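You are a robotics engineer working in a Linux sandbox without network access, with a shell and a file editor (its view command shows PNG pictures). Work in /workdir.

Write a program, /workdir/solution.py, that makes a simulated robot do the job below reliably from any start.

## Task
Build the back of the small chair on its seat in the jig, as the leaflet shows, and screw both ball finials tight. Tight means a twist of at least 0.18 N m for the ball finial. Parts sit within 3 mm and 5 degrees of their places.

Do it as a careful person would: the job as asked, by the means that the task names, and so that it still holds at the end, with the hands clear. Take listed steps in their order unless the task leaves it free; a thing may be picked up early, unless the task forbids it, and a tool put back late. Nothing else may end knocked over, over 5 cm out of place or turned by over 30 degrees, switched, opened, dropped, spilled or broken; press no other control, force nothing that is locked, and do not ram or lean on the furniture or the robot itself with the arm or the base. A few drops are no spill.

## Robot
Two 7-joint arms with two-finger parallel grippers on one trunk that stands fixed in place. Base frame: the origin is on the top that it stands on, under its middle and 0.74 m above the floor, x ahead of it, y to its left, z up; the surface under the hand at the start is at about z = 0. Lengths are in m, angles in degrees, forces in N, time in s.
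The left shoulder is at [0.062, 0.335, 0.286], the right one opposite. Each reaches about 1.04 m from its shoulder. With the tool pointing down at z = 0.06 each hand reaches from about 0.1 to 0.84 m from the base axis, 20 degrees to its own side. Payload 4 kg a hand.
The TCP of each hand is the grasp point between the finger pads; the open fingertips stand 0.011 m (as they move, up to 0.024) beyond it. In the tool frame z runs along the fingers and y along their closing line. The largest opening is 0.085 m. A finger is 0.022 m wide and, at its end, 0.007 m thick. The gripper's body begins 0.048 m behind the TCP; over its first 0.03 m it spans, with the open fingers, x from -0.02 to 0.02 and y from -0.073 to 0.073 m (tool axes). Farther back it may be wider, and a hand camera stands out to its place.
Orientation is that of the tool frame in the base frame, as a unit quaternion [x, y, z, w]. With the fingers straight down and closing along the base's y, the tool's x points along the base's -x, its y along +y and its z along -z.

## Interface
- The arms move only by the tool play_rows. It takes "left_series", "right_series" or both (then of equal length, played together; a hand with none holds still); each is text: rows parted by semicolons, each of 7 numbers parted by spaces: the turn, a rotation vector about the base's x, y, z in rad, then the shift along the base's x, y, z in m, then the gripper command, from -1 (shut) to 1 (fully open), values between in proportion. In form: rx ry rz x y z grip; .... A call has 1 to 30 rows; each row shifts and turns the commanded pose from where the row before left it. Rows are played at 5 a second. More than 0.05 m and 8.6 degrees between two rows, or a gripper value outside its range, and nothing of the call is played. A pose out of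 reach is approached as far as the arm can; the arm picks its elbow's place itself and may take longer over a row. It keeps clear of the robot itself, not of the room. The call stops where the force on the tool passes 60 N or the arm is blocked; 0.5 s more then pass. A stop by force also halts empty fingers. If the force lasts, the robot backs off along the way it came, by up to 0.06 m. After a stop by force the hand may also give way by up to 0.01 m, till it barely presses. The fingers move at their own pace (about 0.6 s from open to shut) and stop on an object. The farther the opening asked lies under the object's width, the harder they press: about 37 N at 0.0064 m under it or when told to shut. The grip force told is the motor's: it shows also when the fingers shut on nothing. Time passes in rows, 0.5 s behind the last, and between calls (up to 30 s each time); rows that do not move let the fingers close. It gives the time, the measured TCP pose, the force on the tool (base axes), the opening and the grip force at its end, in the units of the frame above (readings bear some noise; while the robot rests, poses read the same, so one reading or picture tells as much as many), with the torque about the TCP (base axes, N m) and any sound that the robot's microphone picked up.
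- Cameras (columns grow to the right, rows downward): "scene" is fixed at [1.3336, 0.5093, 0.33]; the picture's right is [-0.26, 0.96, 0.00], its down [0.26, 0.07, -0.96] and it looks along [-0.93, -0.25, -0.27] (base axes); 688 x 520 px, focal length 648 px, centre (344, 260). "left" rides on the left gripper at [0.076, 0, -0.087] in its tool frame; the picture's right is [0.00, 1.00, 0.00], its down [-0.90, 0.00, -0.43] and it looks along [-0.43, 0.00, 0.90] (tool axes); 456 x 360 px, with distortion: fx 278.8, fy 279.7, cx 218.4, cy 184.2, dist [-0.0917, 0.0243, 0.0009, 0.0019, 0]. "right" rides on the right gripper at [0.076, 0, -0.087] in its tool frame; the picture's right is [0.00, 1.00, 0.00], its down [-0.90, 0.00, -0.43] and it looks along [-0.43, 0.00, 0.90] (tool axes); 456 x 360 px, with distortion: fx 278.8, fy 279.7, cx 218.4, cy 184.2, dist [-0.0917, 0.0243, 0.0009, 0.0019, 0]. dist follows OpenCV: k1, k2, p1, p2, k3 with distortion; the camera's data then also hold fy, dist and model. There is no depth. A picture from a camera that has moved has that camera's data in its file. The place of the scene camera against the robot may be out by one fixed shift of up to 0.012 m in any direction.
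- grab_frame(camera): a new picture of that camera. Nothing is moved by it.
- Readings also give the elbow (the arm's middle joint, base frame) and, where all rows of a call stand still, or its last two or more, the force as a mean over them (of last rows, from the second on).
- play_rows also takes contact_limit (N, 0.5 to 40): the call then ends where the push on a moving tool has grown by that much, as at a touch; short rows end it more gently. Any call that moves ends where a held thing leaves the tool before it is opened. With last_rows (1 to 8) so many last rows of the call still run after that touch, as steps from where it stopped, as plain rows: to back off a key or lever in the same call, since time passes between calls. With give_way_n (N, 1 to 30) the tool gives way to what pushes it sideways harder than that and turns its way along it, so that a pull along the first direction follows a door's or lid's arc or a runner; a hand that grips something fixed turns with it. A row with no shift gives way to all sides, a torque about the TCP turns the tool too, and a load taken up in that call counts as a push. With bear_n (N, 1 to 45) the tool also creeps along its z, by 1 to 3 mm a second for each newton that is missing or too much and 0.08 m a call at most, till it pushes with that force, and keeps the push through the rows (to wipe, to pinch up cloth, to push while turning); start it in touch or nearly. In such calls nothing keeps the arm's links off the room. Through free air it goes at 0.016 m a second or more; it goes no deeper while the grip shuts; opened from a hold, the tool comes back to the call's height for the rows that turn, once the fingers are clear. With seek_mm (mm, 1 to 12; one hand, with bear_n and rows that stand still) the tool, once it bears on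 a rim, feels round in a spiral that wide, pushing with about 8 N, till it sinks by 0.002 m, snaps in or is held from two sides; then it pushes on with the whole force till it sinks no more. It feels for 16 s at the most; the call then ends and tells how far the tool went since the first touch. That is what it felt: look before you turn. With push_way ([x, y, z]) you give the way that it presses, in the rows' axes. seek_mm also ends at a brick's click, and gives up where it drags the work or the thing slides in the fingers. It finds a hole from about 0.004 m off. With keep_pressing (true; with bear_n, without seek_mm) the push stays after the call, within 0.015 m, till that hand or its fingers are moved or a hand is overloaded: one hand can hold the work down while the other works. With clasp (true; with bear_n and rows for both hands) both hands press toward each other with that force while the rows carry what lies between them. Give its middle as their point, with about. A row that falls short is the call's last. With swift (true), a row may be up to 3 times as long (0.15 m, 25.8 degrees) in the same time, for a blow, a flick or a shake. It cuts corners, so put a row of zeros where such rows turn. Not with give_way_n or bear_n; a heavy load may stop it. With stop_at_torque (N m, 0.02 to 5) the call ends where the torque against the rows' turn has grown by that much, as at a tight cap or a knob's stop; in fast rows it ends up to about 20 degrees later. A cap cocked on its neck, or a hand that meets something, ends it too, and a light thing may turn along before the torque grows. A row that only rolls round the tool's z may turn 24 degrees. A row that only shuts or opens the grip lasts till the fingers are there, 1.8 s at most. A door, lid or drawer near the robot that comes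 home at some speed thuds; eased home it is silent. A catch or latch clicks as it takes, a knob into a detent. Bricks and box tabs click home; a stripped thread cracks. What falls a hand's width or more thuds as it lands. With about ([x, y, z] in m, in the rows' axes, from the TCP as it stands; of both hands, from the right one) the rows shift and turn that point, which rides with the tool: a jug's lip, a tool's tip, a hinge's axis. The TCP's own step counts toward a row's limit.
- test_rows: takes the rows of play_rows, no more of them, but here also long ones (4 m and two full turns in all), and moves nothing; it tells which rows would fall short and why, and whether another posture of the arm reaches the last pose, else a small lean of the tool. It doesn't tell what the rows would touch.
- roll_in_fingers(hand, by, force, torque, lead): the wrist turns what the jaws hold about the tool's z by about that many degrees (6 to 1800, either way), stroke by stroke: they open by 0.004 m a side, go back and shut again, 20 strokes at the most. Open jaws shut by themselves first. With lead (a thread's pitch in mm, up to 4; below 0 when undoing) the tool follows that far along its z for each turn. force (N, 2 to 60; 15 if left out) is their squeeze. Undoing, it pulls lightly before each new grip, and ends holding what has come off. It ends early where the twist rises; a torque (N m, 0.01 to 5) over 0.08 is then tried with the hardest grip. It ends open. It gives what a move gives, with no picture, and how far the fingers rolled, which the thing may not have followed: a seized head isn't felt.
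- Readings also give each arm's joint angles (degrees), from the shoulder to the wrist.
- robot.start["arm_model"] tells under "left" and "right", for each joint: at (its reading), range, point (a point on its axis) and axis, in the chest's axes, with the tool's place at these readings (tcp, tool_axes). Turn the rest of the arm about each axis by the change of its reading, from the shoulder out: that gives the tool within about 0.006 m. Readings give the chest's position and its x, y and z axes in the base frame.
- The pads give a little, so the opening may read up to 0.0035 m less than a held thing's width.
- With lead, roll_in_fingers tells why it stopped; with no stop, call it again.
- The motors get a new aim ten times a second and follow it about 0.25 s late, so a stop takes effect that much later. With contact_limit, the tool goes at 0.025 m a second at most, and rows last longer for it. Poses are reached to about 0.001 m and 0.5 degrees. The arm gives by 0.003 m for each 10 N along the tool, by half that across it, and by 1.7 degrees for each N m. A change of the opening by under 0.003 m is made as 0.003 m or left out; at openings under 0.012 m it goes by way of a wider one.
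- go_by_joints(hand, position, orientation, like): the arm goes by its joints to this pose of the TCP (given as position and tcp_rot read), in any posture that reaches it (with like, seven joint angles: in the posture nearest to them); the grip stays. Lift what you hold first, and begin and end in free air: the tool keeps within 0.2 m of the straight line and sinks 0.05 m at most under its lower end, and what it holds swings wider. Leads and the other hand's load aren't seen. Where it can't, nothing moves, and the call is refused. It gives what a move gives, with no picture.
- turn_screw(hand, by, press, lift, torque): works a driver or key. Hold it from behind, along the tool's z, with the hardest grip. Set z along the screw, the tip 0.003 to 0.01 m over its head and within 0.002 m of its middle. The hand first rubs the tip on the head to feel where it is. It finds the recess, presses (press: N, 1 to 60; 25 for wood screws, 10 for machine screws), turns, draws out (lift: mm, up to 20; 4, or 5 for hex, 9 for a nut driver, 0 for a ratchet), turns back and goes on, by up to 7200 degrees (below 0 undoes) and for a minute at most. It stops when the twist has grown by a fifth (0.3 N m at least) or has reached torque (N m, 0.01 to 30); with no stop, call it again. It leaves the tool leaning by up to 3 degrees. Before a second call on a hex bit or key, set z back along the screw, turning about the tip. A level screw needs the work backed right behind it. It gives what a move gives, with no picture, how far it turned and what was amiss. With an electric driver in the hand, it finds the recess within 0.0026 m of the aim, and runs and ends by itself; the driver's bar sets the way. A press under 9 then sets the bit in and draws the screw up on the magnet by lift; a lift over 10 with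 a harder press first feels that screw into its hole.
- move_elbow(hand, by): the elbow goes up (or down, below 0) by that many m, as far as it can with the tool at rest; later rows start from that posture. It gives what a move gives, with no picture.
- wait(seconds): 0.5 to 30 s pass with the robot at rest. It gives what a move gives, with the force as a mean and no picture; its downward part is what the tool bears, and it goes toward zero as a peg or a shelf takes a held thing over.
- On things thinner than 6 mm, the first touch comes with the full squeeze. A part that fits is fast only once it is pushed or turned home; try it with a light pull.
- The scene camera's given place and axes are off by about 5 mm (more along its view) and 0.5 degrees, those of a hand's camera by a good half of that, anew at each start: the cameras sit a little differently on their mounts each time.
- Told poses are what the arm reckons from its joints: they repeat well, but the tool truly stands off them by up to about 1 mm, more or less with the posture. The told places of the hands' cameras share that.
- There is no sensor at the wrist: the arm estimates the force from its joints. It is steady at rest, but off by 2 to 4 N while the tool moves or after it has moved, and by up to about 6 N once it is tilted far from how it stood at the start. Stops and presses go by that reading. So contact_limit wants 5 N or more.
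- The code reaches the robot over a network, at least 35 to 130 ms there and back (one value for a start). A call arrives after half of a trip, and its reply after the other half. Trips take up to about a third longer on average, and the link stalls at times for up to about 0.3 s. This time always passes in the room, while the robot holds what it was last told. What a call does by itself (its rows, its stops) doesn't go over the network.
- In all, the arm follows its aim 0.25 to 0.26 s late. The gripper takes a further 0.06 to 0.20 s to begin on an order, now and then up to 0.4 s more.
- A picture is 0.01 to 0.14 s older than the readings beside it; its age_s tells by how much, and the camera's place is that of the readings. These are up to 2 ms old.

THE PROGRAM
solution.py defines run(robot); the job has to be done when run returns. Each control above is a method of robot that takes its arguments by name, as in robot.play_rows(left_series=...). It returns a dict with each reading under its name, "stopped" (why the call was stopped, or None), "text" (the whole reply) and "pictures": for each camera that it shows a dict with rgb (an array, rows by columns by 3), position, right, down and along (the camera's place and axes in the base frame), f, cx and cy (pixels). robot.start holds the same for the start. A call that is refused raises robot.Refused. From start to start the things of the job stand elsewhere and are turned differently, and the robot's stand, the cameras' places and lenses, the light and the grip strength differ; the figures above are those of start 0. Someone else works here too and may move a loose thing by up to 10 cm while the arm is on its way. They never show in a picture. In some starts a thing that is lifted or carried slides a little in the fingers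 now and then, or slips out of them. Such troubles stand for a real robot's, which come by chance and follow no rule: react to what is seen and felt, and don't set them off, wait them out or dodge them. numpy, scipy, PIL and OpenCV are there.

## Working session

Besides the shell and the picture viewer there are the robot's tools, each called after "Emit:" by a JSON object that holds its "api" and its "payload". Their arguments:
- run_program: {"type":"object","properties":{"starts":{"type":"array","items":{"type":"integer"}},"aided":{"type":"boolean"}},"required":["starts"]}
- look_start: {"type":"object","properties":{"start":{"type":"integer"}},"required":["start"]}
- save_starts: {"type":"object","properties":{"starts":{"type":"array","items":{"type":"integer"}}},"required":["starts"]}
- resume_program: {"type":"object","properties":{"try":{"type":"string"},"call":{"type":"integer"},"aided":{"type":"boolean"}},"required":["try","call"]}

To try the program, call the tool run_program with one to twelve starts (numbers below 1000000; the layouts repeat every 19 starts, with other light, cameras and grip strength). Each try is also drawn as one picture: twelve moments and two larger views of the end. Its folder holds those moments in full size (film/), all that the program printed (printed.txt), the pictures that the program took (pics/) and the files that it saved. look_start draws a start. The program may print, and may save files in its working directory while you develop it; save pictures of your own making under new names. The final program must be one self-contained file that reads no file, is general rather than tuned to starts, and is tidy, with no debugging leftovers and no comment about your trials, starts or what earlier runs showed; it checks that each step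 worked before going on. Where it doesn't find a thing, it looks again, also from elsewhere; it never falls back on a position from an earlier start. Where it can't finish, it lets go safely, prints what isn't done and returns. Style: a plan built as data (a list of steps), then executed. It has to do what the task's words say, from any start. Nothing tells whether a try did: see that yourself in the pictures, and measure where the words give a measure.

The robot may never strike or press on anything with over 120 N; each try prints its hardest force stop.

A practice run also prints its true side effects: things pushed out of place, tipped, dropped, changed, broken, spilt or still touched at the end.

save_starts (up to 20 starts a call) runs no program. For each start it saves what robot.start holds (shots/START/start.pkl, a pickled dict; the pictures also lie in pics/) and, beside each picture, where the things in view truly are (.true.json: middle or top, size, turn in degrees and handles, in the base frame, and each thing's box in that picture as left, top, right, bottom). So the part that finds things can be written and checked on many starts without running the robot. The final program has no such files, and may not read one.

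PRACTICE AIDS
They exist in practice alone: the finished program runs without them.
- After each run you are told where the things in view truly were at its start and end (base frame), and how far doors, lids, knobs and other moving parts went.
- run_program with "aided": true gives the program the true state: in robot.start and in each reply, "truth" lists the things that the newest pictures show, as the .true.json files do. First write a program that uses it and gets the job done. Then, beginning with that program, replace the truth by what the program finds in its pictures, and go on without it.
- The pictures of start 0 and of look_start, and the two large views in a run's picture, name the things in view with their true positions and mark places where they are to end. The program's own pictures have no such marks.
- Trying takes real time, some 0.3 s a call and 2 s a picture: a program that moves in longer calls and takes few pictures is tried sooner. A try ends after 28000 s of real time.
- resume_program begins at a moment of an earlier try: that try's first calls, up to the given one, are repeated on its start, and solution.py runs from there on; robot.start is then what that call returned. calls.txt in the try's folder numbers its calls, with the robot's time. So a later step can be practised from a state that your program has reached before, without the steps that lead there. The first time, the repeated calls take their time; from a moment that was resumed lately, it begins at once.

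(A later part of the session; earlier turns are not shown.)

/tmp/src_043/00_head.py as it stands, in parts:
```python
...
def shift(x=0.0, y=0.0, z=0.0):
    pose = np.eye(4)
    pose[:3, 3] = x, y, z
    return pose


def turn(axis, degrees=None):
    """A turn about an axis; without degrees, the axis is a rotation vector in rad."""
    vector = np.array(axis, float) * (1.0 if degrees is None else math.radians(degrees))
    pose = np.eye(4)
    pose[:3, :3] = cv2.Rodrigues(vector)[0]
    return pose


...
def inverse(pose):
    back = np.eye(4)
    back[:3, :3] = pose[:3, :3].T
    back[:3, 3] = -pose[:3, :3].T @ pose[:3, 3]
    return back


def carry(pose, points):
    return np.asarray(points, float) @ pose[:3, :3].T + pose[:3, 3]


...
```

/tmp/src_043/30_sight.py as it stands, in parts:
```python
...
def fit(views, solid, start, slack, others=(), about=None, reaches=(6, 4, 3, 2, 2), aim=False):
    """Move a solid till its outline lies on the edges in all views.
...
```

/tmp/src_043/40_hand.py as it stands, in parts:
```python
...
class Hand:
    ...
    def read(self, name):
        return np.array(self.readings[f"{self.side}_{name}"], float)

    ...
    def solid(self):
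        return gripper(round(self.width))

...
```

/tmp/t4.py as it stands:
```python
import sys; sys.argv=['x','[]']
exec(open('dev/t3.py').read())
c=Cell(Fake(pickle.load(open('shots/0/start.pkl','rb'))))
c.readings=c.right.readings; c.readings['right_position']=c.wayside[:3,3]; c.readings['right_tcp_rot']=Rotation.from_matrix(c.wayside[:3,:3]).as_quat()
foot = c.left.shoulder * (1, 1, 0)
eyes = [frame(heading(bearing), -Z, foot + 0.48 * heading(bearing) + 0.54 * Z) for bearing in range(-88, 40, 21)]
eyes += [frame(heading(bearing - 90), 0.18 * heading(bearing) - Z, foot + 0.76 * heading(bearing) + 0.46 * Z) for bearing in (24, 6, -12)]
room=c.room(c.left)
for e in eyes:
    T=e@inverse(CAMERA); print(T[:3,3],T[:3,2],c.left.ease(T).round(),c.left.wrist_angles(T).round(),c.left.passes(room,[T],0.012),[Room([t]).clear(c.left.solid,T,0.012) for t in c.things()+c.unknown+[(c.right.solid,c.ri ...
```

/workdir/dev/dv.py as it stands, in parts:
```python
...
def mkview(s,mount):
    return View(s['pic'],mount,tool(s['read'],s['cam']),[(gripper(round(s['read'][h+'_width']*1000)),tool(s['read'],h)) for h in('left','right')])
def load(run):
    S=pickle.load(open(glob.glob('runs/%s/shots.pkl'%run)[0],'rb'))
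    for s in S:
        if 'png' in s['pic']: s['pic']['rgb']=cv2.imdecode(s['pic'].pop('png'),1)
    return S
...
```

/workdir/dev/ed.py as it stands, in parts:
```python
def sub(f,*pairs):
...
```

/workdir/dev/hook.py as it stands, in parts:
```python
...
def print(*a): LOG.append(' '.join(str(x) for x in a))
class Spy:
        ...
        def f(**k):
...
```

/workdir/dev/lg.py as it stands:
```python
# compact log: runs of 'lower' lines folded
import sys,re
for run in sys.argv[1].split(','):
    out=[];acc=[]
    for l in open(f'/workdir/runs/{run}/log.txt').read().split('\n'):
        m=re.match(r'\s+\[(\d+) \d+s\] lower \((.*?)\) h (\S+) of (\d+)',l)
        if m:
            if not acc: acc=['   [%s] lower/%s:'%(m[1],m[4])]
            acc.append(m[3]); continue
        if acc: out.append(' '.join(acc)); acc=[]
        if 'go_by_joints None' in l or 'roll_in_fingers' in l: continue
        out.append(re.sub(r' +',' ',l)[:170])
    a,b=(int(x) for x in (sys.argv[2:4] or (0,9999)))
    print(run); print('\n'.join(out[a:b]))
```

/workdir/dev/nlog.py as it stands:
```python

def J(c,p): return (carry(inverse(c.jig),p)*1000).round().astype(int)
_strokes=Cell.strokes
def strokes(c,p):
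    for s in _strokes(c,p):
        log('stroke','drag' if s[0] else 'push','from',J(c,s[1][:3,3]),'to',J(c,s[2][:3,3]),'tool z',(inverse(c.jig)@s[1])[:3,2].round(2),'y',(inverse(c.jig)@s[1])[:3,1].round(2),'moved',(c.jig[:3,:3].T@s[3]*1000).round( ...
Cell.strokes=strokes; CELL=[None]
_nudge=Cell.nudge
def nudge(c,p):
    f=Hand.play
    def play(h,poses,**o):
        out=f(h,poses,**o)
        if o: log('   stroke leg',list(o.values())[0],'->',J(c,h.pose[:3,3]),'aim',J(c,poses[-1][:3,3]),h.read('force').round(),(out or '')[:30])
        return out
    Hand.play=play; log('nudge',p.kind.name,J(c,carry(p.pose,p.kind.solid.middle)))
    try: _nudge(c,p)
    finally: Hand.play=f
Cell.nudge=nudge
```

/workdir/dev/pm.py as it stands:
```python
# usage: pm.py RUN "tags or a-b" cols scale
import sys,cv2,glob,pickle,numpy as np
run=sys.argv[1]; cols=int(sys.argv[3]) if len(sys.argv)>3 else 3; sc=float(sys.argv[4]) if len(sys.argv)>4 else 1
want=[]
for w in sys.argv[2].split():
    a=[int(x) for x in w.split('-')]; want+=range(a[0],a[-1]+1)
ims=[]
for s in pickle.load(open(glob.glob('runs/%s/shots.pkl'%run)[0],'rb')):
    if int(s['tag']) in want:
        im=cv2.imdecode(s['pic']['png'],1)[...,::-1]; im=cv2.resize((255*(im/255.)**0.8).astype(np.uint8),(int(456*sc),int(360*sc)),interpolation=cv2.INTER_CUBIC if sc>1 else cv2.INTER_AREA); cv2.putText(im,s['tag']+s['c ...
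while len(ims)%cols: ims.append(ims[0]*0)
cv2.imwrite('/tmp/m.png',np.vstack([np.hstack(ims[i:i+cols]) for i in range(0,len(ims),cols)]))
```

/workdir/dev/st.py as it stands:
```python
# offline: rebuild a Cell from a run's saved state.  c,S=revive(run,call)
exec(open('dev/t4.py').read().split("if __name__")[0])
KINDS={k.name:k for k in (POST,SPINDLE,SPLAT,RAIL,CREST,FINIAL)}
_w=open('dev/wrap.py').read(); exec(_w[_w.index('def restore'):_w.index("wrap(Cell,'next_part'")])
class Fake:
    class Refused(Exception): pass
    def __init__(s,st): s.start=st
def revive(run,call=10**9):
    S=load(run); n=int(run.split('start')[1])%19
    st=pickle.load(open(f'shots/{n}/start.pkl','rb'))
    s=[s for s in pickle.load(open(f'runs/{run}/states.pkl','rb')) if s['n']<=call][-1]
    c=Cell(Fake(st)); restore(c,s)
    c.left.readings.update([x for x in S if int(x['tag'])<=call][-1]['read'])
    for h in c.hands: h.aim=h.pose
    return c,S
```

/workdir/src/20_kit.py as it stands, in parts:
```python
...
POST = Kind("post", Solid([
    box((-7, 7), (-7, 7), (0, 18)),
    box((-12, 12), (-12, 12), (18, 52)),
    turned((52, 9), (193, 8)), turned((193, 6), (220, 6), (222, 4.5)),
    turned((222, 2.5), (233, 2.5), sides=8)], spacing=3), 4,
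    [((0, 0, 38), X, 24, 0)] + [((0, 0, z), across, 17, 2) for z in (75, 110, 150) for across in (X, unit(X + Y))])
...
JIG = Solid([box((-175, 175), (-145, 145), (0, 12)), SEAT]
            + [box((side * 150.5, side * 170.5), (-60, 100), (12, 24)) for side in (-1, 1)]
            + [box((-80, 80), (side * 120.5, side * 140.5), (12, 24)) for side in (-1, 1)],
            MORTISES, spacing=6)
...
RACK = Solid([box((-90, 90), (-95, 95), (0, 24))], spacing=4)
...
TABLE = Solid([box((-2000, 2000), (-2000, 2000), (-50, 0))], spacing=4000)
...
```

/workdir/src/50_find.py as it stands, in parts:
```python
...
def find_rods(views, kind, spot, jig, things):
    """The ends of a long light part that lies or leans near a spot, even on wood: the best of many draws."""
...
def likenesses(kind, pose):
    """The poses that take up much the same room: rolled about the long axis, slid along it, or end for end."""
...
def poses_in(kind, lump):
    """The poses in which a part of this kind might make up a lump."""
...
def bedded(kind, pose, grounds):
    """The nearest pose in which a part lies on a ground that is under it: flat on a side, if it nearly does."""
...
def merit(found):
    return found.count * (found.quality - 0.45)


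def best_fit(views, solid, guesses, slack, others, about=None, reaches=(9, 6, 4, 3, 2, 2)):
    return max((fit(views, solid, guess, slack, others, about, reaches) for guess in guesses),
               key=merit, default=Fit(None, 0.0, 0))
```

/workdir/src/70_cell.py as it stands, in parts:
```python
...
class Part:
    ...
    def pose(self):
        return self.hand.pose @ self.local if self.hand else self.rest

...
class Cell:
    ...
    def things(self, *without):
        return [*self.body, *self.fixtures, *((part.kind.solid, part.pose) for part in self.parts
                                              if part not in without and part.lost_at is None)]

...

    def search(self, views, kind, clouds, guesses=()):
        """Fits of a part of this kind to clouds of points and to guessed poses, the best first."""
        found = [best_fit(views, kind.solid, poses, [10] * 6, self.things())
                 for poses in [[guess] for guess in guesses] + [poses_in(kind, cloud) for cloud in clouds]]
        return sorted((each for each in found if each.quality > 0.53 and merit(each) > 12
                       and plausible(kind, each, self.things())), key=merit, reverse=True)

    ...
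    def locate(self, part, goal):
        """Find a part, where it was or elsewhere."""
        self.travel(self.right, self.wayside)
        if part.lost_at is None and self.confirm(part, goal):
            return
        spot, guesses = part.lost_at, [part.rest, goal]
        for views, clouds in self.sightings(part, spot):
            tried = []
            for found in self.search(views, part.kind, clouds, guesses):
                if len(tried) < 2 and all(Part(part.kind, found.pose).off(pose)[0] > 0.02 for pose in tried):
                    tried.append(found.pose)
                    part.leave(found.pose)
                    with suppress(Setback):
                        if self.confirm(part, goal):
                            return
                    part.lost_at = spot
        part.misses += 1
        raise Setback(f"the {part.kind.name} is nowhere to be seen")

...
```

Emit:
{"api": "resume_program", "payload": {"try": "043_start170", "call": 96, "aided": true}}

```text
start 170: the program ran to its end; ended at 400 s after 138 calls; force stops 0; side effects: none; picture: runs/052_start170/film.png
truly, at the start (base frame, m): chair post middle [0.12, -0.05, 0.123], turned 45.0 degrees; chair post middle [0.17, 0.0, 0.123], turned 45.0 degrees; lower back rail middle [0.599, 0.274, 0.01], turned 136.0 degrees; turned spindle middle [0.144, -0.117, 0.084], turned 45.0 degrees; turned spindle middle [0.175, -0.086, 0.084], turned 45.0 degrees; turned spindle middle [0.206, -0.055, 0.084], turned 45.0 degrees; turned spindle middle [0.238, -0.024, 0.084], turned 45.0 degrees; vase splat middle [0.24, -0.12, 0.084], turned 45.0 degrees; arched crest rail middle [0.636, 0.385, 0.023], turned -29.0 degrees; ball finial middle [0.84, 0.348, 0.013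], turned -103.0 degrees; ball finial middle [0.774, 0.441, 0.013], turned -102.0 degrees; leaflet middle [0.395, 0.605, 0.133], turned 38.0 degrees; small chair seat middle [0.431, 0.134, 0.025], turned 45.0 degrees
truly, at the end (base frame, m): chair post middle [0.12, -0.05, 0.123], turned 45.0 degrees; chair post middle [0.452, 0.29, 0.136], turned -45.0 degrees; lower back rail middle [0.599, 0.274, 0.01], turned 136.0 degrees; turned spindle middle [0.144, -0.117, 0.084], turned 45.0 degrees; turned spindle middle [0.175, -0.086, 0.084], turned 45.0 degrees; turned spindle middle [0.206, -0.055, 0.084], turned 45.0 degrees; turned spindle middle [0.238, -0.024, 0.084], turned 45.0 degrees; vase splat middle [0.24, -0.12, 0.084], turned 45.0 degrees; arched crest rail middle [0.636, 0.385, 0.023], turned -29.0 degrees; ball finial middle [0.84, 0.348, 0.013], turned -103.0 degrees; ball finial middle [0.774, 0.441, 0.013], turned -102.0 degrees; small chair seat middle [0.431, 0.134, 0.025], turned 45.0 degrees; leaflet middle [0.395, 0.605, 0.133], turned 38.0 degrees
```

```bash
cd /workdir; python3 dev/lg.py $(ls runs | tail -1) | head -60; cat /tmp/wh_new.txt
```

```text
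052_start170
done: restore
 [11] move_elbow None : [[1.0, 0.0, 0.0], [0.0, 1.0, 0.0], [0.0, 0.0, 1.0]]
 [23 206s] search post [('0.85', 707), ('0.85', 707), ('0.85', 707)]
 [39 248s] confirm post True q0.73 n565 err[-0. -1.1 0.1] tilt92/92
 [39 248s] nudge post [-202 -41 10]
 [39 248s] stroke push from [-202 95 27] to [-202 61 27] tool z [ 0. 0. -1.] y [-1. 0. 0.] moved [ -0. -30. 0.]
 [43 257s] stroke leg 8 -> [-202 95 27] aim [-202 95 27] [ 0. -3. 1.] 
 [44 259s] stroke leg 15 -> [-202 61 27] aim [-202 61 27] [-0. -1. 2.] 
 [45 261s] stroke leg 12 -> [-202 95 27] aim [-202 95 27] [ 2. -1. 0.] 
 [62 282s] confirm post True q0.79 n577 err[ 0.8 -0.1 0.1] tilt92/92
 [71 296s] picked post tilt 2 cost 3.2 open 26 width 16.8
   [81] lower/0: -1.1
 [99 338s] confirm post True q0.61 n577 err[-0. -0.3 0.1] tilt92/92
 [104] move_elbow None : [[1.0, 0.0, 0.0], [0.0, 1.0, 0.0], [0.0, 0.0, 1.0]]
 [112 354s] picked post tilt 47 cost 2.9 open 46 width 24.1
 [120 367s] watch q0.67 n262 seen [ 1.9 1.9 -2. ] 1.0 err[ 0.6 -0.2 1. ] tilt0/0
   [124] lower/18: 18.7
 [130] STOP stopped in row 2 (left hand): it sank and bears again, or is held from two sides; the commanded pose is now the measured one
   [130] lower/18: -0.2
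 [135 394s] inspect q0.67 n249 off [ 1.3 -2.2 0.2] err[ 0.6 -0.1 -2.7] tilt0/0
done: first post
 [138 399s] end; cpu 30

6 9 crest rail 4 [-448.  284.   11.] az38 up90 {'me to sit in its place'} [[26, 15], [12, 9], [26, 15], [26, 15], [26, 15], [-15, 26]] 71s
11 4 spindle 2 [-375.  135.    8.] az-7 up92 set() [[75, 0], [15, 26]] 24s
```

```bash
cd /workdir; export OMP_NUM_THREADS=1; python3 dev/pm.py 043_start170 "255-297" 4 0.85; python3 - <<'EOF'
import pickle
S=pickle.load(open('/workdir/runs/043_start170/shots.pkl','rb'))
for s in S:
    if 255<int(s['tag'])<300: print(s['tag'],[(t['centre'],t['yaw'],t['tilt']) for t in s['truth'] if 'post' in t['name']])
EOF
```

```text
258 [([0.12, -0.05, 0.123], 45.0, 0), ([0.447, 0.148, 0.047], 56.0, 92)]
263 [([0.12, -0.05, 0.123], 45.0, 0), ([0.447, 0.148, 0.047], 56.0, 92)]
267 [([0.12, -0.05, 0.123], 45.0, 0), ([0.447, 0.148, 0.047], 56.0, 92)]
278 [([0.12, -0.05, 0.123], 45.0, 0), ([0.447, 0.148, 0.047], 56.0, 92)]
281 [([0.12, -0.05, 0.123], 45.0, 0), ([0.447, 0.148, 0.047], 56.0, 92)]
288 [([0.12, -0.05, 0.123], 45.0, 0), ([0.447, 0.148, 0.047], 56.0, 92)]
292 [([0.12, -0.05, 0.123], 45.0, 0), ([0.447, 0.148, 0.047], 56.0, 92)]
296 [([0.12, -0.05, 0.123], 45.0, 0), ([0.447, 0.148, 0.047], 56.0, 92)]
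```

View /tmp/m.png

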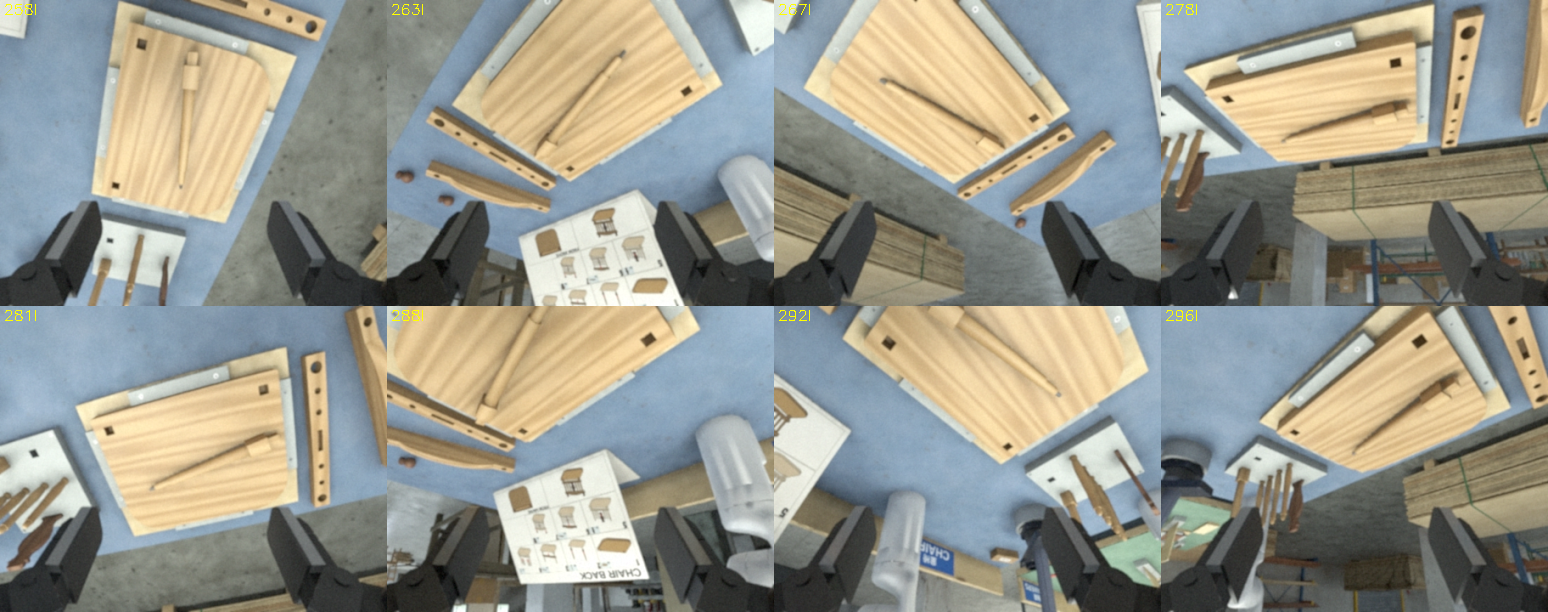

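```bash
cd /workdir; export OMP_NUM_THREADS=1; cat dev/c2.py | head -50; sed -n 1,95p src/30_sight.py; cat /tmp/wh_new.txt
```

```text
# confirm from a perturbed truth, old against new bedding.  python3 dev/c2.py k m
exec(open('dev/b0.py').read())
import textwrap
k,m=int(sys.argv[1]),int(sys.argv[2]); R=[]
s=open('/tmp/src_040/50_find.py').read(); exec(s[s.index('def bedded'):s.index('def merit')].replace('def bedded','def bedded0'))
s=open('/tmp/src_040/70_cell.py').read(); exec(textwrap.dedent(s[s.index('    def confirm'):s.index('    def sightings')]).replace('bedded(','bedded0(')); Cell.confirm0=confirm
for i,f in list(enumerate(sorted(glob.glob('cbench/*'))))[k::m]:
    b=case(f); c=b['c']; kind=b['kind']
    L=[t for t in b['loose'] if sum(v.project(np.array(t['centre']))[1] for v in b['views'])==3]
    if not L: continue
    t=min(L,key=lambda t:sum(np.linalg.norm(v.project(np.array(t['centre']))[0]-(218,110)) for v in b['views']))
    if t['centre'][2]>0.1 or t['tilt']<30 and not kind.axis[0]: continue
    M=shift(*kind.solid.middle); others=c.things()+[]
    G=[shift(*t['centre'])@turn(Z,t['yaw']+a)@turn(X,t['tilt'])@inverse(M) for a in (0,90,180,270)]
    F=best_fit(b['views'],kind.solid,G,[6]*3+[10]*3,others)
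    if F.quality<0.55: continue
    row=[]
    _b=best_fit; FF=[]
    def best_fit(*a):
        if not FF: FF.append(_b(*a))
        return FF[0]
    for fn in (c.confirm0,c.confirm):
        p=Part(kind,F.pose); c.parts.append(p); c.look_round=lambda *a:b['views']
        ok=fn(p,c.jig); P=p.pose; d=(carry(P,kind.solid.middle)-t['centre'])*1000
        row+=[abs(d[2]),np.linalg.norm(d[:2]),abs(np.degrees(np.arccos(np.clip(P[2,2],-1,1)))-t['tilt']),not Room(c.things(p)).clear(kind.solid,raised(P,0.002),-0.0003)]; c.parts.pop()
    best_fit=_b
    if not ok: continue
    R.append((kind.name,*row))
    if row[4]>2 or row[7] or 4<row[6]<60: print(f[7:-4],J(c,t['centre']),t['tilt'],np.round(row,1),flush=True)
for key in sorted({r[0] for r in R}):
    A=np.array([r[1:] for r in R if r[0]==key],float); print(key,len(A),'p90',np.percentile(A,90,axis=0).round(1),'mean',A.mean(0).round(2))
# ---------------------------------------------------------------------------------- sight

CAMERA = frame(Y, (-0.43, 0, 0.903), (0.076, 0, -0.0865))  # in the tool frame


class Mount:
    """A hand camera's faults: how far it sits from its told place, in its own axes, and its colour cast."""

    def __init__(self):
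        self.error, self.cast, self.dusk = np.zeros(6), 0.0, 0.0


def small_move(six):
    return shift(*six[:3]) @ turn(six[3:])


def covered(eye, points, things):
    """Which points are hidden from the eye by these things."""
    hidden = np.zeros(len(points), bool)
    for solid, pose in things:
        hidden |= solid.depth(carry(inverse(pose), eye), (points - eye) @ pose[:3, :3]) < 0.995
    return hidden


class View:
    """A picture, freed of its distortion, with the hands as they stood when it was taken."""

    def __init__(self, picture, mount, tool, hands):
        self.lens = np.array([[picture["f"], 0, picture["cx"]],
                              [0, picture.get("fy", picture["f"]), picture["cy"]], [0, 0, 1.0]])
        self.height, self.width = picture["rgb"].shape[:2]
        source = cv2.initUndistortRectifyMap(self.lens, np.array(picture.get("dist", [0.0] * 5), float),
                                             None, self.lens, (self.width, self.height), cv2.CV_32FC1)
        self.rgb = cv2.remap(np.asarray(picture["rgb"], np.uint8), *source, cv2.INTER_CUBIC,
                             borderMode=cv2.BORDER_REPLICATE)
        red, green, blue = cv2.split(cv2.GaussianBlur(self.rgb.astype(np.float32), (0, 0), 0.7))
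        self.warmth = (red - blue) / (red + blue + 20)
        self.redness = np.log((red + 10) * (blue + 10) / (green + 10) ** 2)
        self.light = np.log((red + green + blue) / 3 + 10)
        self.told = frame(picture["right"], picture["along"], carry(tool, CAMERA[:3, 3]))
        self.mount, self.hands = mount, hands

    @property
    def pose(self):
        return self.told @ small_move(self.mount.error)

    @property
    def wood(self):
        return self.warmth > self.mount.cast + 0.085

    @property
    def blue(self):
        return self.warmth < self.mount.cast - 0.08

    @property
    def dark_wood(self):
        return self.wood & (self.redness > np.median(self.redness[self.blue | ~self.blue.any()]) - 0.03)

    @property
    def white(self):
        return ~self.wood & ~self.blue & (self.light > self.mount.dusk)

    def project(self, points):
        """Pixels of points, and whether they lie in the picture."""
        seen = carry(inverse(self.pose), points) @ self.lens.T
        pixels = seen[..., :2] / np.maximum(seen[..., 2:], 0.01)
        inside = (pixels > 3).all(-1) & (pixels < (self.width - 4, self.height - 4)).all(-1)
        return pixels, inside & (seen[..., 2] > 0.02)

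    def mask(self, things, grow=0):
        """Where these things stand in the picture."""
        mask = np.zeros((self.height, self.width), np.uint8)
        for solid, pose in things:
            for piece in solid.pieces:
                corners = carry(pose, piece)
                if carry(inverse(self.pose), corners)[:, 2].min() > 0.01:
                    outline = cv2.convexHull(np.round(self.project(corners)[0]).astype(np.int32))
                    cv2.fillConvexPoly(mask, outline, 1)
        return (cv2.erode if grow < 0 else cv2.dilate)(mask, np.ones((2 * abs(grow) + 1,) * 2, np.uint8)) > 0

    def contour(self, solid, pose, others):
        """The visible points of a solid's outline and inner edges, their pixels and ways, and which are inner.

        The ways lead out of the solid's picture, or from light into shade.
        """
        eye = carry(inverse(pose), self.pose[:3, 3])
        facing = np.einsum("nij,nj->ni", solid.edges[:, 2:], eye - solid.edges[:, 0]) > 0
        edges = solid.edges[facing[:, 0] != facing[:, 1]]
        lit = edges[:, 2:][facing[facing[:, 0] != facing[:, 1]]] @ pose[2, :3] > 0.7
        rays = edges[:, 0] - eye
        out = unit(np.cross(edges[:, 1], rays))
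        out *= np.sign((out * (edges[:, 2] + edges[:, 3])).sum(1, keepdims=True))
        free = solid.depth(eye, rays + 0.3 * MM * out) > 1 + 4 * MM / np.linalg.norm(rays, axis=1)
        inner = np.vstack([solid.rims, solid.creases])
        bend = inner[:, 2] - inner[:, 3]
6 9 crest rail 4 [-448.  284.   11.] az38 up90 {'me to sit in its place'} [[26, 15], [12, 9], [26, 15], [26, 15], [26, 15], [-15, 26]] 71s
11 4 spindle 2 [-375.  135.    8.] az-7 up92 set() [[75, 0], [15, 26]] 24s
```

```bash
cd /workdir; export OMP_NUM_THREADS=1; cat dev/b0.py; ls dev cbench | head -80 | tr '\n' ' '; cat > /tmp/s2.py <<'EOF'
import sys; A=sys.argv[1:]; sys.argv=['x']
exec(open('dev/st.py').read())
import time
def J(c,p): return (carry(inverse(c.jig),p)*1000).round().astype(int)
c,S=revive('043_start170',255); p=[p for p in c.parts if p.lost_at is not None][0]; kind=POST
M=shift(*kind.solid.middle)
for a,b in ((255,279),(255,297),(331,352),(331,369),(369,387)):
    views=[mkview(s,c.left.mount) for s in S if a<int(s['tag'])<b]
    G=[shift(0.447,0.148,0.047)@turn(Z,56+a)@turn(X,92)@inverse(M) for a in (0,90,180,270)]
    F=best_fit(views,kind.solid,G,[6]*3+[10]*3,c.things())
    print(len(views),'truth fit q%.2f n%d'%F[1:],(carry(F.pose,kind.solid.middle)*1000).round(1),F.pose[:3,2].round(2),'per view',[round(fit([v],kind.solid,F.pose,[0]*6,c.things(),reaches=(2,)).quality,2) for v in views])
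    rods=find_rods(views,kind,p.lost_at,c.jig,c.things()); E=carry(F.pose,kind.ends)
    print('   rods',[round(min(np.linalg.norm(r-E,axis=1).max(),np.linalg.norm(r[::-1]-E,axis=1).max())*1000) for r in rods])
    fs=[best_fit(views,kind.solid,poses_in(kind,r),[10]*6,c.things()) for r in rods]
    print('   fits',[('%.2f'%f.quality,round(np.linalg.norm(carry(f.pose,kind.ends)-E,axis=1).max()*1000)) for f in fs])
EOF
python3 /tmp/s2.py
```

```text
exec(open('dev/st.py').read())
def case(f):
    b=pickle.load(open(f,'rb')); n=int(b['run'].split('start')[1])%19
    c=Cell(Fake(pickle.load(open(f'shots/{n}/start.pkl','rb')))); restore(c,b['state'])
    c.parts=[Part(KINDS[k],p,True) for k,p in b['known']]
    for s in b['shots']: s['pic']['rgb']=cv2.imdecode(s['pic'].pop('png'),1)
    c.left.readings.update(b['shots'][-1]['read'])
    b['views']=[mkview(s,c.left.mount) for s in b['shots']]; b['c']=c; b['kind']=KINDS[b['kind']]
    return b
def J(c,p): return (carry(inverse(c.jig),p)*1000).round().astype(int).tolist()
cbench: crest_029_start16_1938.pkl crest_029_start8_0468.pkl crest_031_start52_0932.pkl crest_031_start53_0630.pkl crest_031_start54_0821.pkl crest_031_start57_1727.pkl crest_031_start58_0835.pkl crest_031_start60_0779.pkl crest_031_start62_0638.pkl crest_031_start63_0887.pkl crest_031_start65_0488.pkl crest_031_start66_1385.pkl crest_035_start110_0842.pkl crest_035_start110_0891.pkl crest_035_start110_0913.pkl crest_035_start110_0939.pkl crest_035_start110_0992.pkl crest_035_start110_1015.pkl crest_035_start110_1040.pkl crest_035_start112_0754.pkl crest_035_start112_0804.pkl crest_035_start114_0663.pkl crest_035_start114_0719.pkl crest_035_start114_0771.pkl crest_035_start115_0862.pkl crest_035_start115_0909.pkl crest_035_start115_0962.pkl crest_035_start116_0868.pkl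 crest_035_start116_0914.pkl crest_035_start116_0961.pkl crest_035_start116_1023.pkl crest_035_start118_0703.pkl crest_035_start118_0749.pkl crest_035_start118_0799.pkl crest_035_start118_0888.pkl finial_029_start16_1979.pkl finial_029_start16_2007.pkl finial_029_start16_2069.pkl finial_029_start8_0508.pkl finial_029_start8_0569.pkl finial_029_start8_0610.pkl finial_029_start8_0642.pkl finial_031_start52_0978.pkl finial_031_start52_1016.pkl finial_031_start52_1056.pkl finial_031_start52_1185.pkl finial_031_start52_1231.pkl finial_031_start52_1277.pkl finial_031_start53_0674.pkl finial_031_start53_0703.pkl finial_031_start53_0743.pkl finial_031_start53_0783.pkl finial_031_start53_0893.pkl finial_031_start53_0919.pkl finial_031_start53_0965.pkl finial_031_start53_1039.pkl finial_031_start53_1101.pkl finial_031_start53_1110.pkl finial_031_start54_0863.pkl finial_031_start54_0889.pkl finial_031_start54_0932.pkl finial_031_start54_0961.pkl finial_031_start54_1015.pkl finial_031_start54_1057.pkl finial_031_start54_1101.pkl finial_031_start54_1133.pkl finial_031_start57_1767.pkl finial_031_start57_1795.pkl finial_031_start57_1864.pkl finial_031_start57_1911.pkl finial_031_start57_1971.pkl finial_031_start57_2016.pkl finial_031_start58_0878.pkl finial_031_start58_0911.pkl finial_031_start58_0957.pkl finial_031_start58_1006.pkl finial_031_start60_0823.pkl finial_031_start60_0951.pkl finial_031_start60_0992.pkl 4 truth fit q0.56 n795 [447.6 148.   46.1] [-0.56 -0.82 -0.06] per view [0.64, 0.61, 0.55, 0.49]
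   rods [14, 14, 28, 44, 37, 315, 314, 323, 62, 314]
   fits [('0.49', 12), ('0.47', 15), ('0.46', 19), ('0.43', 32), ('0.43', 35), ('0.46', 311), ('0.46', 305), ('0.46', 317), ('0.41', 57), ('0.45', 312)]
8 truth fit q0.53 n1398 [447.1 147.7  44.7] [-0.56 -0.82 -0.08] per view [0.59, 0.57, 0.47, 0.43, 0.56, 0.57, 0.68, 0.39]
   rods [12, 29, 26, 43, 39, 63, 312, 323, 318, 318]
   fits [('0.52', 9), ('0.43', 18), ('0.46', 13), ('0.41', 32), ('0.43', 37), ('0.42', 57), ('0.46', 312), ('0.46', 323), ('0.47', 320), ('0.43', 313)]
4 truth fit q0.56 n677 [446.4 147.   43.7] [-0.56 -0.82 -0.1 ] per view [0.62, 0.43, 0.53, 0.64]
   rods [16, 32, 31, 42, 59, 60, 319, 316, 324, 319]
   fits [('0.52', 11), ('0.46', 22), ('0.44', 31), ('0.49', 32), ('0.43', 283), ('0.45', 304), ('0.48', 317), ('0.39', 310), ('0.49', 324), ('0.50', 318)]
8 truth fit q0.54 n1297 [446.5 146.9  43.7] [-0.56 -0.83 -0.1 ] per view [0.62, 0.42, 0.49, 0.64, 0.42, 0.62, 0.68, 0.4]
   rods [20, 33, 27, 57, 42, 60, 317, 315, 318, 326]
   fits [('0.55', 11), ('0.46', 18), ('0.54', 12), ('0.43', 272), ('0.42', 34), ('0.40', 283), ('0.37', 320), ('0.42', 310), ('0.39', 319), ('0.43', 335)]
3 truth fit q0.61 n585 [447.  147.5  47.6] [-0.56 -0.83 -0.04] per view [0.68, 0.6, 0.54]
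   rods [21, 37, 37, 23, 59, 60, 36, 34, 52, 107]
   fits [('0.48', 9), ('0.42', 51), ('0.42', 27), ('0.46', 17), ('0.41', 288), ('0.43', 303), ('0.36', 43), ('0.39', 20), ('0.32', 277), ('0.36', 108)]
```

```bash
cd /workdir; export OMP_NUM_THREADS=1; cat > /tmp/s3.py <<'EOF'
import sys; A=sys.argv[1:]; sys.argv=['x']
exec(open('dev/st.py').read())
import time
c,S=revive('043_start170',255); p=[p for p in c.parts if p.lost_at is not None][0]; kind=POST
M=shift(*kind.solid.middle); gr=[(TABLE, shift()), (JIG, c.jig), (RACK, c.rack)]
def flat(pose):
    sides = kind.beds @ pose[:3, :3].T
    tip = np.cross(sides[np.argmin(sides[:, 2])], -Z); middle = shift(*carry(pose, kind.solid.middle))
    return bedded(kind,middle @ turn(tip) @ inverse(middle) @ pose,gr)
for a,b in ((255,279),(255,297),(331,352),(331,369)):
    views=[mkview(s,c.left.mount) for s in S if a<int(s['tag'])<b]
    G=[shift(0.447,0.148,0.047)@turn(Z,56+a)@turn(X,92)@inverse(M) for a in (0,90,180,270)]
    F=best_fit(views,kind.solid,G,[6]*3+[10]*3,c.things()); E=carry(F.pose,kind.ends)
    rods=find_rods(views,kind,p.lost_at,c.jig,c.things())
    show=lambda fs:[('%.2f'%f.quality,round(np.linalg.norm(carry(f.pose,kind.ends)-E,axis=1).max()*1000)) for f in fs]
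    fs=[best_fit(views,kind.solid,poses_in(kind,r),[10]*6,c.things()) for r in rods]
    print('fits',show(fs))
    f2=[best_fit(views,kind.solid,likenesses(kind,f.pose),[10]*6,c.things()) for f in fs]
    print('  again',show(f2))
    f3=[max((fit(views,kind.solid,g,(8,8,0,0,0,4),c.things(),shift(*carry(g,kind.solid.middle)),(9,6,4,3,2,2)) for g in map(flat,likenesses(kind,f.pose))),key=merit) for f in fs]
    print('  flat',show(f3))
EOF
python3 /tmp/s3.py; cat /tmp/wh_new.txt
```

```text
fits [('0.49', 12), ('0.47', 15), ('0.46', 19), ('0.43', 32), ('0.43', 35), ('0.46', 311), ('0.46', 305), ('0.46', 317), ('0.41', 57), ('0.45', 312)]
  again [('0.52', 15), ('0.47', 20), ('0.48', 13), ('0.43', 36), ('0.43', 35), ('0.46', 333), ('0.47', 305), ('0.46', 317), ('0.41', 289), ('0.46', 313)]
  flat [('0.54', 6), ('0.58', 4), ('0.54', 5), ('0.45', 13), ('0.33', 259), ('0.53', 315), ('0.52', 312), ('0.55', 315), ('0.39', 56), ('0.53', 313)]
fits [('0.52', 9), ('0.43', 18), ('0.46', 13), ('0.41', 32), ('0.43', 37), ('0.42', 57), ('0.46', 312), ('0.46', 323), ('0.47', 320), ('0.43', 313)]
  again [('0.51', 10), ('0.46', 9), ('0.50', 9), ('0.43', 33), ('0.40', 267), ('0.41', 57), ('0.47', 312), ('0.46', 324), ('0.46', 324), ('0.46', 313)]
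  flat [('0.57', 8), ('0.57', 8), ('0.57', 8), ('0.43', 20), ('0.42', 25), ('0.40', 56), ('0.51', 313), ('0.52', 324), ('0.52', 316), ('0.52', 314)]
fits [('0.52', 11), ('0.46', 22), ('0.44', 31), ('0.49', 32), ('0.43', 283), ('0.45', 304), ('0.48', 317), ('0.39', 310), ('0.49', 324), ('0.50', 318)]
  again [('0.53', 11), ('0.47', 256), ('0.43', 31), ('0.48', 17), ('0.43', 270), ('0.49', 298), ('0.50', 340), ('0.47', 351), ('0.48', 323), ('0.47', 316)]
  flat [('0.53', 12), ('0.47', 17), ('0.46', 17), ('0.50', 17), ('0.39', 53), ('0.36', 299), ('0.52', 317), ('0.49', 310), ('0.52', 317), ('0.52', 317)]
fits [('0.55', 11), ('0.46', 18), ('0.54', 12), ('0.43', 272), ('0.42', 34), ('0.40', 283), ('0.37', 320), ('0.42', 310), ('0.39', 319), ('0.43', 335)]
  again [('0.53', 12), ('0.48', 8), ('0.53', 10), ('0.43', 32), ('0.41', 39), ('0.43', 272), ('0.47', 329), ('0.46', 310), ('0.41', 343), ('0.48', 316)]
  flat [('0.55', 12), ('0.55', 12), ('0.55', 12), ('0.38', 36), ('0.48', 19), ('0.38', 36), ('0.53', 313), ('0.49', 309), ('0.52', 315), ('0.48', 316)]
6 9 crest rail 4 [-448.  284.   11.] az38 up90 {'me to sit in its place'} [[26, 15], [12, 9], [26, 15], [26, 15], [26, 15], [-15, 26]] 71s
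11 4 spindle 2 [-375.  135.    8.] az-7 up92 set() [[75, 0], [15, 26]] 24s
17 9 crest rail FAIL [89. 56. 48.] az-29 up90 {'me to sit in its place'} [[-143, 82], [-13, 8], [-13, 7], [30, 0], [15, 0], [-13, 8]] 259s
30 11 finial FAIL [ 32. 271.  13.] az-34 up83 {'no way'} [[52, 30]] 61s
```

```bash
cd /workdir; export OMP_NUM_THREADS=1; cat > /tmp/e6.py <<'EOF'
exec(open('dev/ed.py').read())
sub('src/70_cell.py',
('''    def search(self, views, kind, clouds, guesses=()):
''','''    def search(self, views, kind, clouds, guesses=(), misses=0):
'''),
('''        return sorted((each for each in found if each.quality > 0.53 and merit(each) > 12
''','''        return sorted((each for each in found if each.quality > max(0.53 - 0.02 * misses, 0.47) and merit(each) > 12
'''),
('''self.search(views, part.kind, clouds, guesses):''','''self.search(views, part.kind, clouds, guesses, part.misses):'''))
EOF
python3 /tmp/e6.py; python3 dev/res.py 043_start170 255 1 dev/nlog.py
```

```text
built
resume at call 255
```

Emit:
{"api": "resume_program", "payload": {"try": "043_start170", "call": 255, "aided": true}}

```text
start 170: the program ran to its end; ended at 598 s after 75 calls; force stops 0; side effects: none; picture: runs/053_start170/film.png
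truly, at the start (base frame, m): chair post middle [0.12, -0.05, 0.123], turned 45.0 degrees; chair post middle [0.17, 0.0, 0.123], turned 45.0 degrees; lower back rail middle [0.599, 0.274, 0.01], turned 136.0 degrees; turned spindle middle [0.144, -0.117, 0.084], turned 45.0 degrees; turned spindle middle [0.175, -0.086, 0.084], turned 45.0 degrees; turned spindle middle [0.206, -0.055, 0.084], turned 45.0 degrees; turned spindle middle [0.238, -0.024, 0.084], turned 45.0 degrees; vase splat middle [0.24, -0.12, 0.084], turned 45.0 degrees; arched crest rail middle [0.636, 0.385, 0.023], turned -29.0 degrees; ball finial middle [0.84, 0.348, 0.013], turned -103.0 degrees; ball finial middle [0.774, 0.441, 0.013], turned -102.0 degrees; leaflet middle [0.395, 0.605, 0.133], turned 38.0 degrees; small chair seat middle [0.431, 0.134, 0.025], turned 45.0 degrees
truly, at the end (base frame, m): chair post middle [0.12, -0.05, 0.123], turned 45.0 degrees; chair post middle [0.452, 0.29, 0.136], turned 135.0 degrees; lower back rail middle [0.599, 0.274, 0.01], turned 136.0 degrees; turned spindle middle [0.144, -0.117, 0.084], turned 45.0 degrees; turned spindle middle [0.175, -0.086, 0.084], turned 45.0 degrees; turned spindle middle [0.206, -0.055, 0.084], turned 45.0 degrees; turned spindle middle [0.238, -0.024, 0.084], turned 45.0 degrees; vase splat middle [0.24, -0.12, 0.084], turned 45.0 degrees; arched crest rail middle [0.636, 0.385, 0.023], turned -29.0 degrees; ball finial middle [0.84, 0.348, 0.013], turned -103.0 degrees; ball finial middle [0.774, 0.441, 0.013], turned -102.0 degrees; small chair seat middle [0.431, 0.134, 0.025], turned 45.0 degrees; leaflet middle [0.395, 0.605, 0.133], turned 38.0 degrees
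```

```bash
cd /workdir; python3 dev/lg.py $(ls runs | tail -1) | head -60; cat /tmp/wh_new.txt
```

```text
053_start170
done: restore
 [16] move_elbow None : [[1.0, 0.0, 0.0], [0.0, 1.0, 0.0], [0.0, 0.0, 1.0]]
 [24 500s] search post [('0.61', 793)]
 [39 538s] confirm post True q0.63 n585 err[-0.6 -0.4 0.1] tilt92/92
 [45] move_elbow None : [[1.0, 0.0, 0.0], [0.0, 1.0, 0.0], [0.0, 0.0, 1.0]]
 [50 554s] picked post tilt 47 cost 2.9 open 46 width 24.1
 [58 566s] watch q0.64 n263 seen [ 1.2 1.2 -1. ] 0.5 err[-0.9 0.1 0.8] tilt0/0
   [62] lower/18: 18.7
 [67] STOP stopped in row 2 (left hand): it sank and bears again, or is held from two sides; the commanded pose is now the measured one
   [67] lower/18: -0.1
 [72 592s] inspect q0.64 n267 off [ 1.3 -0.8 0.2] err[ 0.6 -0. -1.3] tilt0/0
done: first post
 [75 598s] end; cpu 22

6 9 crest rail 4 [-448.  284.   11.] az38 up90 {'me to sit in its place'} [[26, 15], [12, 9], [26, 15], [26, 15], [26, 15], [-15, 26]] 71s
11 4 spindle 2 [-375.  135.    8.] az-7 up92 set() [[75, 0], [15, 26]] 24s
17 9 crest rail FAIL [89. 56. 48.] az-29 up90 {'me to sit in its place'} [[-143, 82], [-13, 8], [-13, 7], [30, 0], [15, 0], [-13, 8]] 259s
30 11 finial FAIL [ 32. 271.  13.] az-34 up83 {'no way'} [[52, 30]] 61s
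37 8 splat 3 [-33.  53.  41.] az167 up90 set() [[30, 0], [15, 0], [0, -45]] 72s
39 9 crest rail 4 [-408.  293.   11.] az-21 up90 {'me to sit in its place'} [[45, 0], [26, 15], [-7, 13], [15, 0], [-15, 26]] 85s
49 8 splat 2 [-344.  276.    4.] az135 up90 set() [[-21, 21], [-32, 32]] 31s
50 9 crest rail 3 [-79.  51.  48.] az23 up90 set() [[-13, -8], [-13, -8], [15, -26]] 70s
61 9 crest rail 2 [-444.  325.   11.] az164 up90 set() [[75, 0], [30, 0]] 40s
```

```bash
cd /workdir; export OMP_NUM_THREADS=1; cat src/*.py > solution.py; python3 -m py_compile solution.py; awk 'length>120{print FILENAME": "FNR}' src/*.py; python3 -m pyflakes solution.py 2>&1 | head; python3 - <<'EOF'
import ast,re,collections
s=open('/workdir/solution.py').read(); t=ast.parse(s)
names=collections.Counter(re.findall(r'[A-Za-z_]\w*',s))
defs=[n.name for n in ast.walk(t) if isinstance(n,(ast.FunctionDef,ast.ClassDef))]+[n.id for n in ast.walk(t) if isinstance(n,ast.Name) and isinstance(n.ctx,ast.Store)]+[n.attr for n in ast.walk(t) if isinstance(n,ast.Attribute) and isinstance(n.ctx,ast.Store)]
print('used once:',sorted({d for d in defs if names[d]<2}))
print(len(s.split('\n')),'lines')
EOF
sed -n '/def shoves/,/def roll_over/p' src/70_cell.py
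```

```text
python3.13: No module named pyflakes
used once: []
1880 lines
    def shoves(self, part):
        """The ways and lengths by which a part may be pushed, those that leave it most in the open first.

        The more pushes were in vain, the longer and the more by chance is the next.
        """
        kind, solid, things = part.kind, part.kind.solid, self.things(part)
        room, options, vain = Room(things), [], min(part.nudges, 3)
        skins = np.vstack([skin for *_, skin in room.things])
        skins = skins[np.linalg.norm((skins - part.pose[:3, 3])[:, :2], axis=1) < 0.3 + kind.length]
        foot, before = carry(part.pose, solid.middle) * (1, 1, 0), openness(kind, part.pose, skins)
        foot += lowest(solid, part.pose) * Z
        bearings = [*azimuth(part.pose[:3, :3] @ kind.axis) + np.array([0, 180]),
                    *azimuth(self.jig[:3, 0]) + np.arange(0, 360, 30)]
        for way in map(heading, bearings):
            for run in np.arange(0.0075, 0.22, 0.0075):
                moved, spot = shift(*way * run) @ part.pose, foot[None] + way * run
                if not (room.clear(solid, raised(moved, MM), -2 * MM) and self.table.within(spot + 0.05 * Z, -0.06)):
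                    break
                if round(run / 0.0075) % 2 == 0 and (gain := openness(kind, moved, skins) - before) >= -0.003 * vain:
                    worth = 8 * gain + 0.3 * inside(things, spot, 3 * MM)[0] - 2 * abs(run - 0.03 - 0.015 * vain)
                    options.append((worth + (0.05 + 0.1 * vain) * RANDOM.random(), way, run))
        return [option[1:] for option in sorted(options, key=lambda option: -option[0])]

    def strokes(self, part):
        """Strokes of the shut left fingers that move a part: pushes from behind it, then drags from its top.

        Each is given by whether it is a drag, the poses at its ends, and how far it shifts the part.
        """
        hand, solid, fist = self.left, part.kind.solid, gripper(0)
        room, alone = Room(self.things(part)), Room([(solid, part.pose)])
        feet = carry(part.pose, np.linspace(*part.kind.ends, 9)[[4, 1, 7]]) * (1, 1, 0)
        feet += (lowest(solid, part.pose) + 3 * MM) * Z
        for foot, drag, (way, run), lean, aside, yaw in itertools.product(
                feet, (False, True), self.shoves(part), (0, 30, 55), (0, 5 * MM, -5 * MM), half_turns(4)):
            tool = frame(way, -Z, (0, 0, 0)) @ turn(Y, -lean if drag else lean) @ yaw
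            tool[:3, 3] = foot + aside * (4 * way if drag else np.cross(Z, way)) - lowest(fist, tool)
            if hand.ease(tool) < 0 or alone.clear(fist, tool, 0):
                continue
            track = (shift(*(Z if drag else -way) * back) @ tool for back in itertools.count(0, 0.004))
            end = shift(*way * run) @ next(pose for pose in track if alone.clear(fist, pose, 0))
            for start in itertools.islice(track, 2 if drag else 20):
                if all(each.clear(fist, raised(start, height), margin * MM)
                       for height in np.arange(0, 0.25, 0.02) for each, margin in ((alone, 3), (room, 1))):
                    path = between(start, end, 0.01)
                    if hand.ease(np.array([raised(start, HOVER), *path])).min() > 0 and all(
                            room.clear(fist, pose, MM) for pose in path):
                        yield drag, start, end, way * run
                    break

    def nudge(self, part):
        """Move a part that no grasp fits toward the open."""
        hand, stroke = self.left, next(self.strokes(part), None)
        part.sure, part.fumbles, part.nudges = False, 0, part.nudges + 1
        if not stroke:
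            part.stuck += 1
            if part.stuck > 1:  # what was taken for it may be something else
                part.lose()
            raise Setback(f"there is no way to grasp the {part.kind.name}")
        drag, start, end, moved = stroke
        hand.jaws(0)
        self.travel(hand, raised(start, HOVER))
        hand.settle(raised(start, HOVER), fingertip(0) * MM * Z)
        if hand.feel(raised(hand.aim, -HOVER - 0.018 * drag), 8) == drag:
            end = shift(*(end - start)[:2, 3]) @ hand.aim
            if drag:
                hand.play(between(hand.aim, end, 0.005), bear_n=10, push_way=[0, 0, -1])
            else:
                hand.feel(end, 15)
                hand.feel(shift(*(start - hand.aim)[:2, 3]) @ hand.aim, 12)
            part.leave(shift(*moved) @ part.pose)
        self.withdraw(hand)

    def roll_over(self, part):
```

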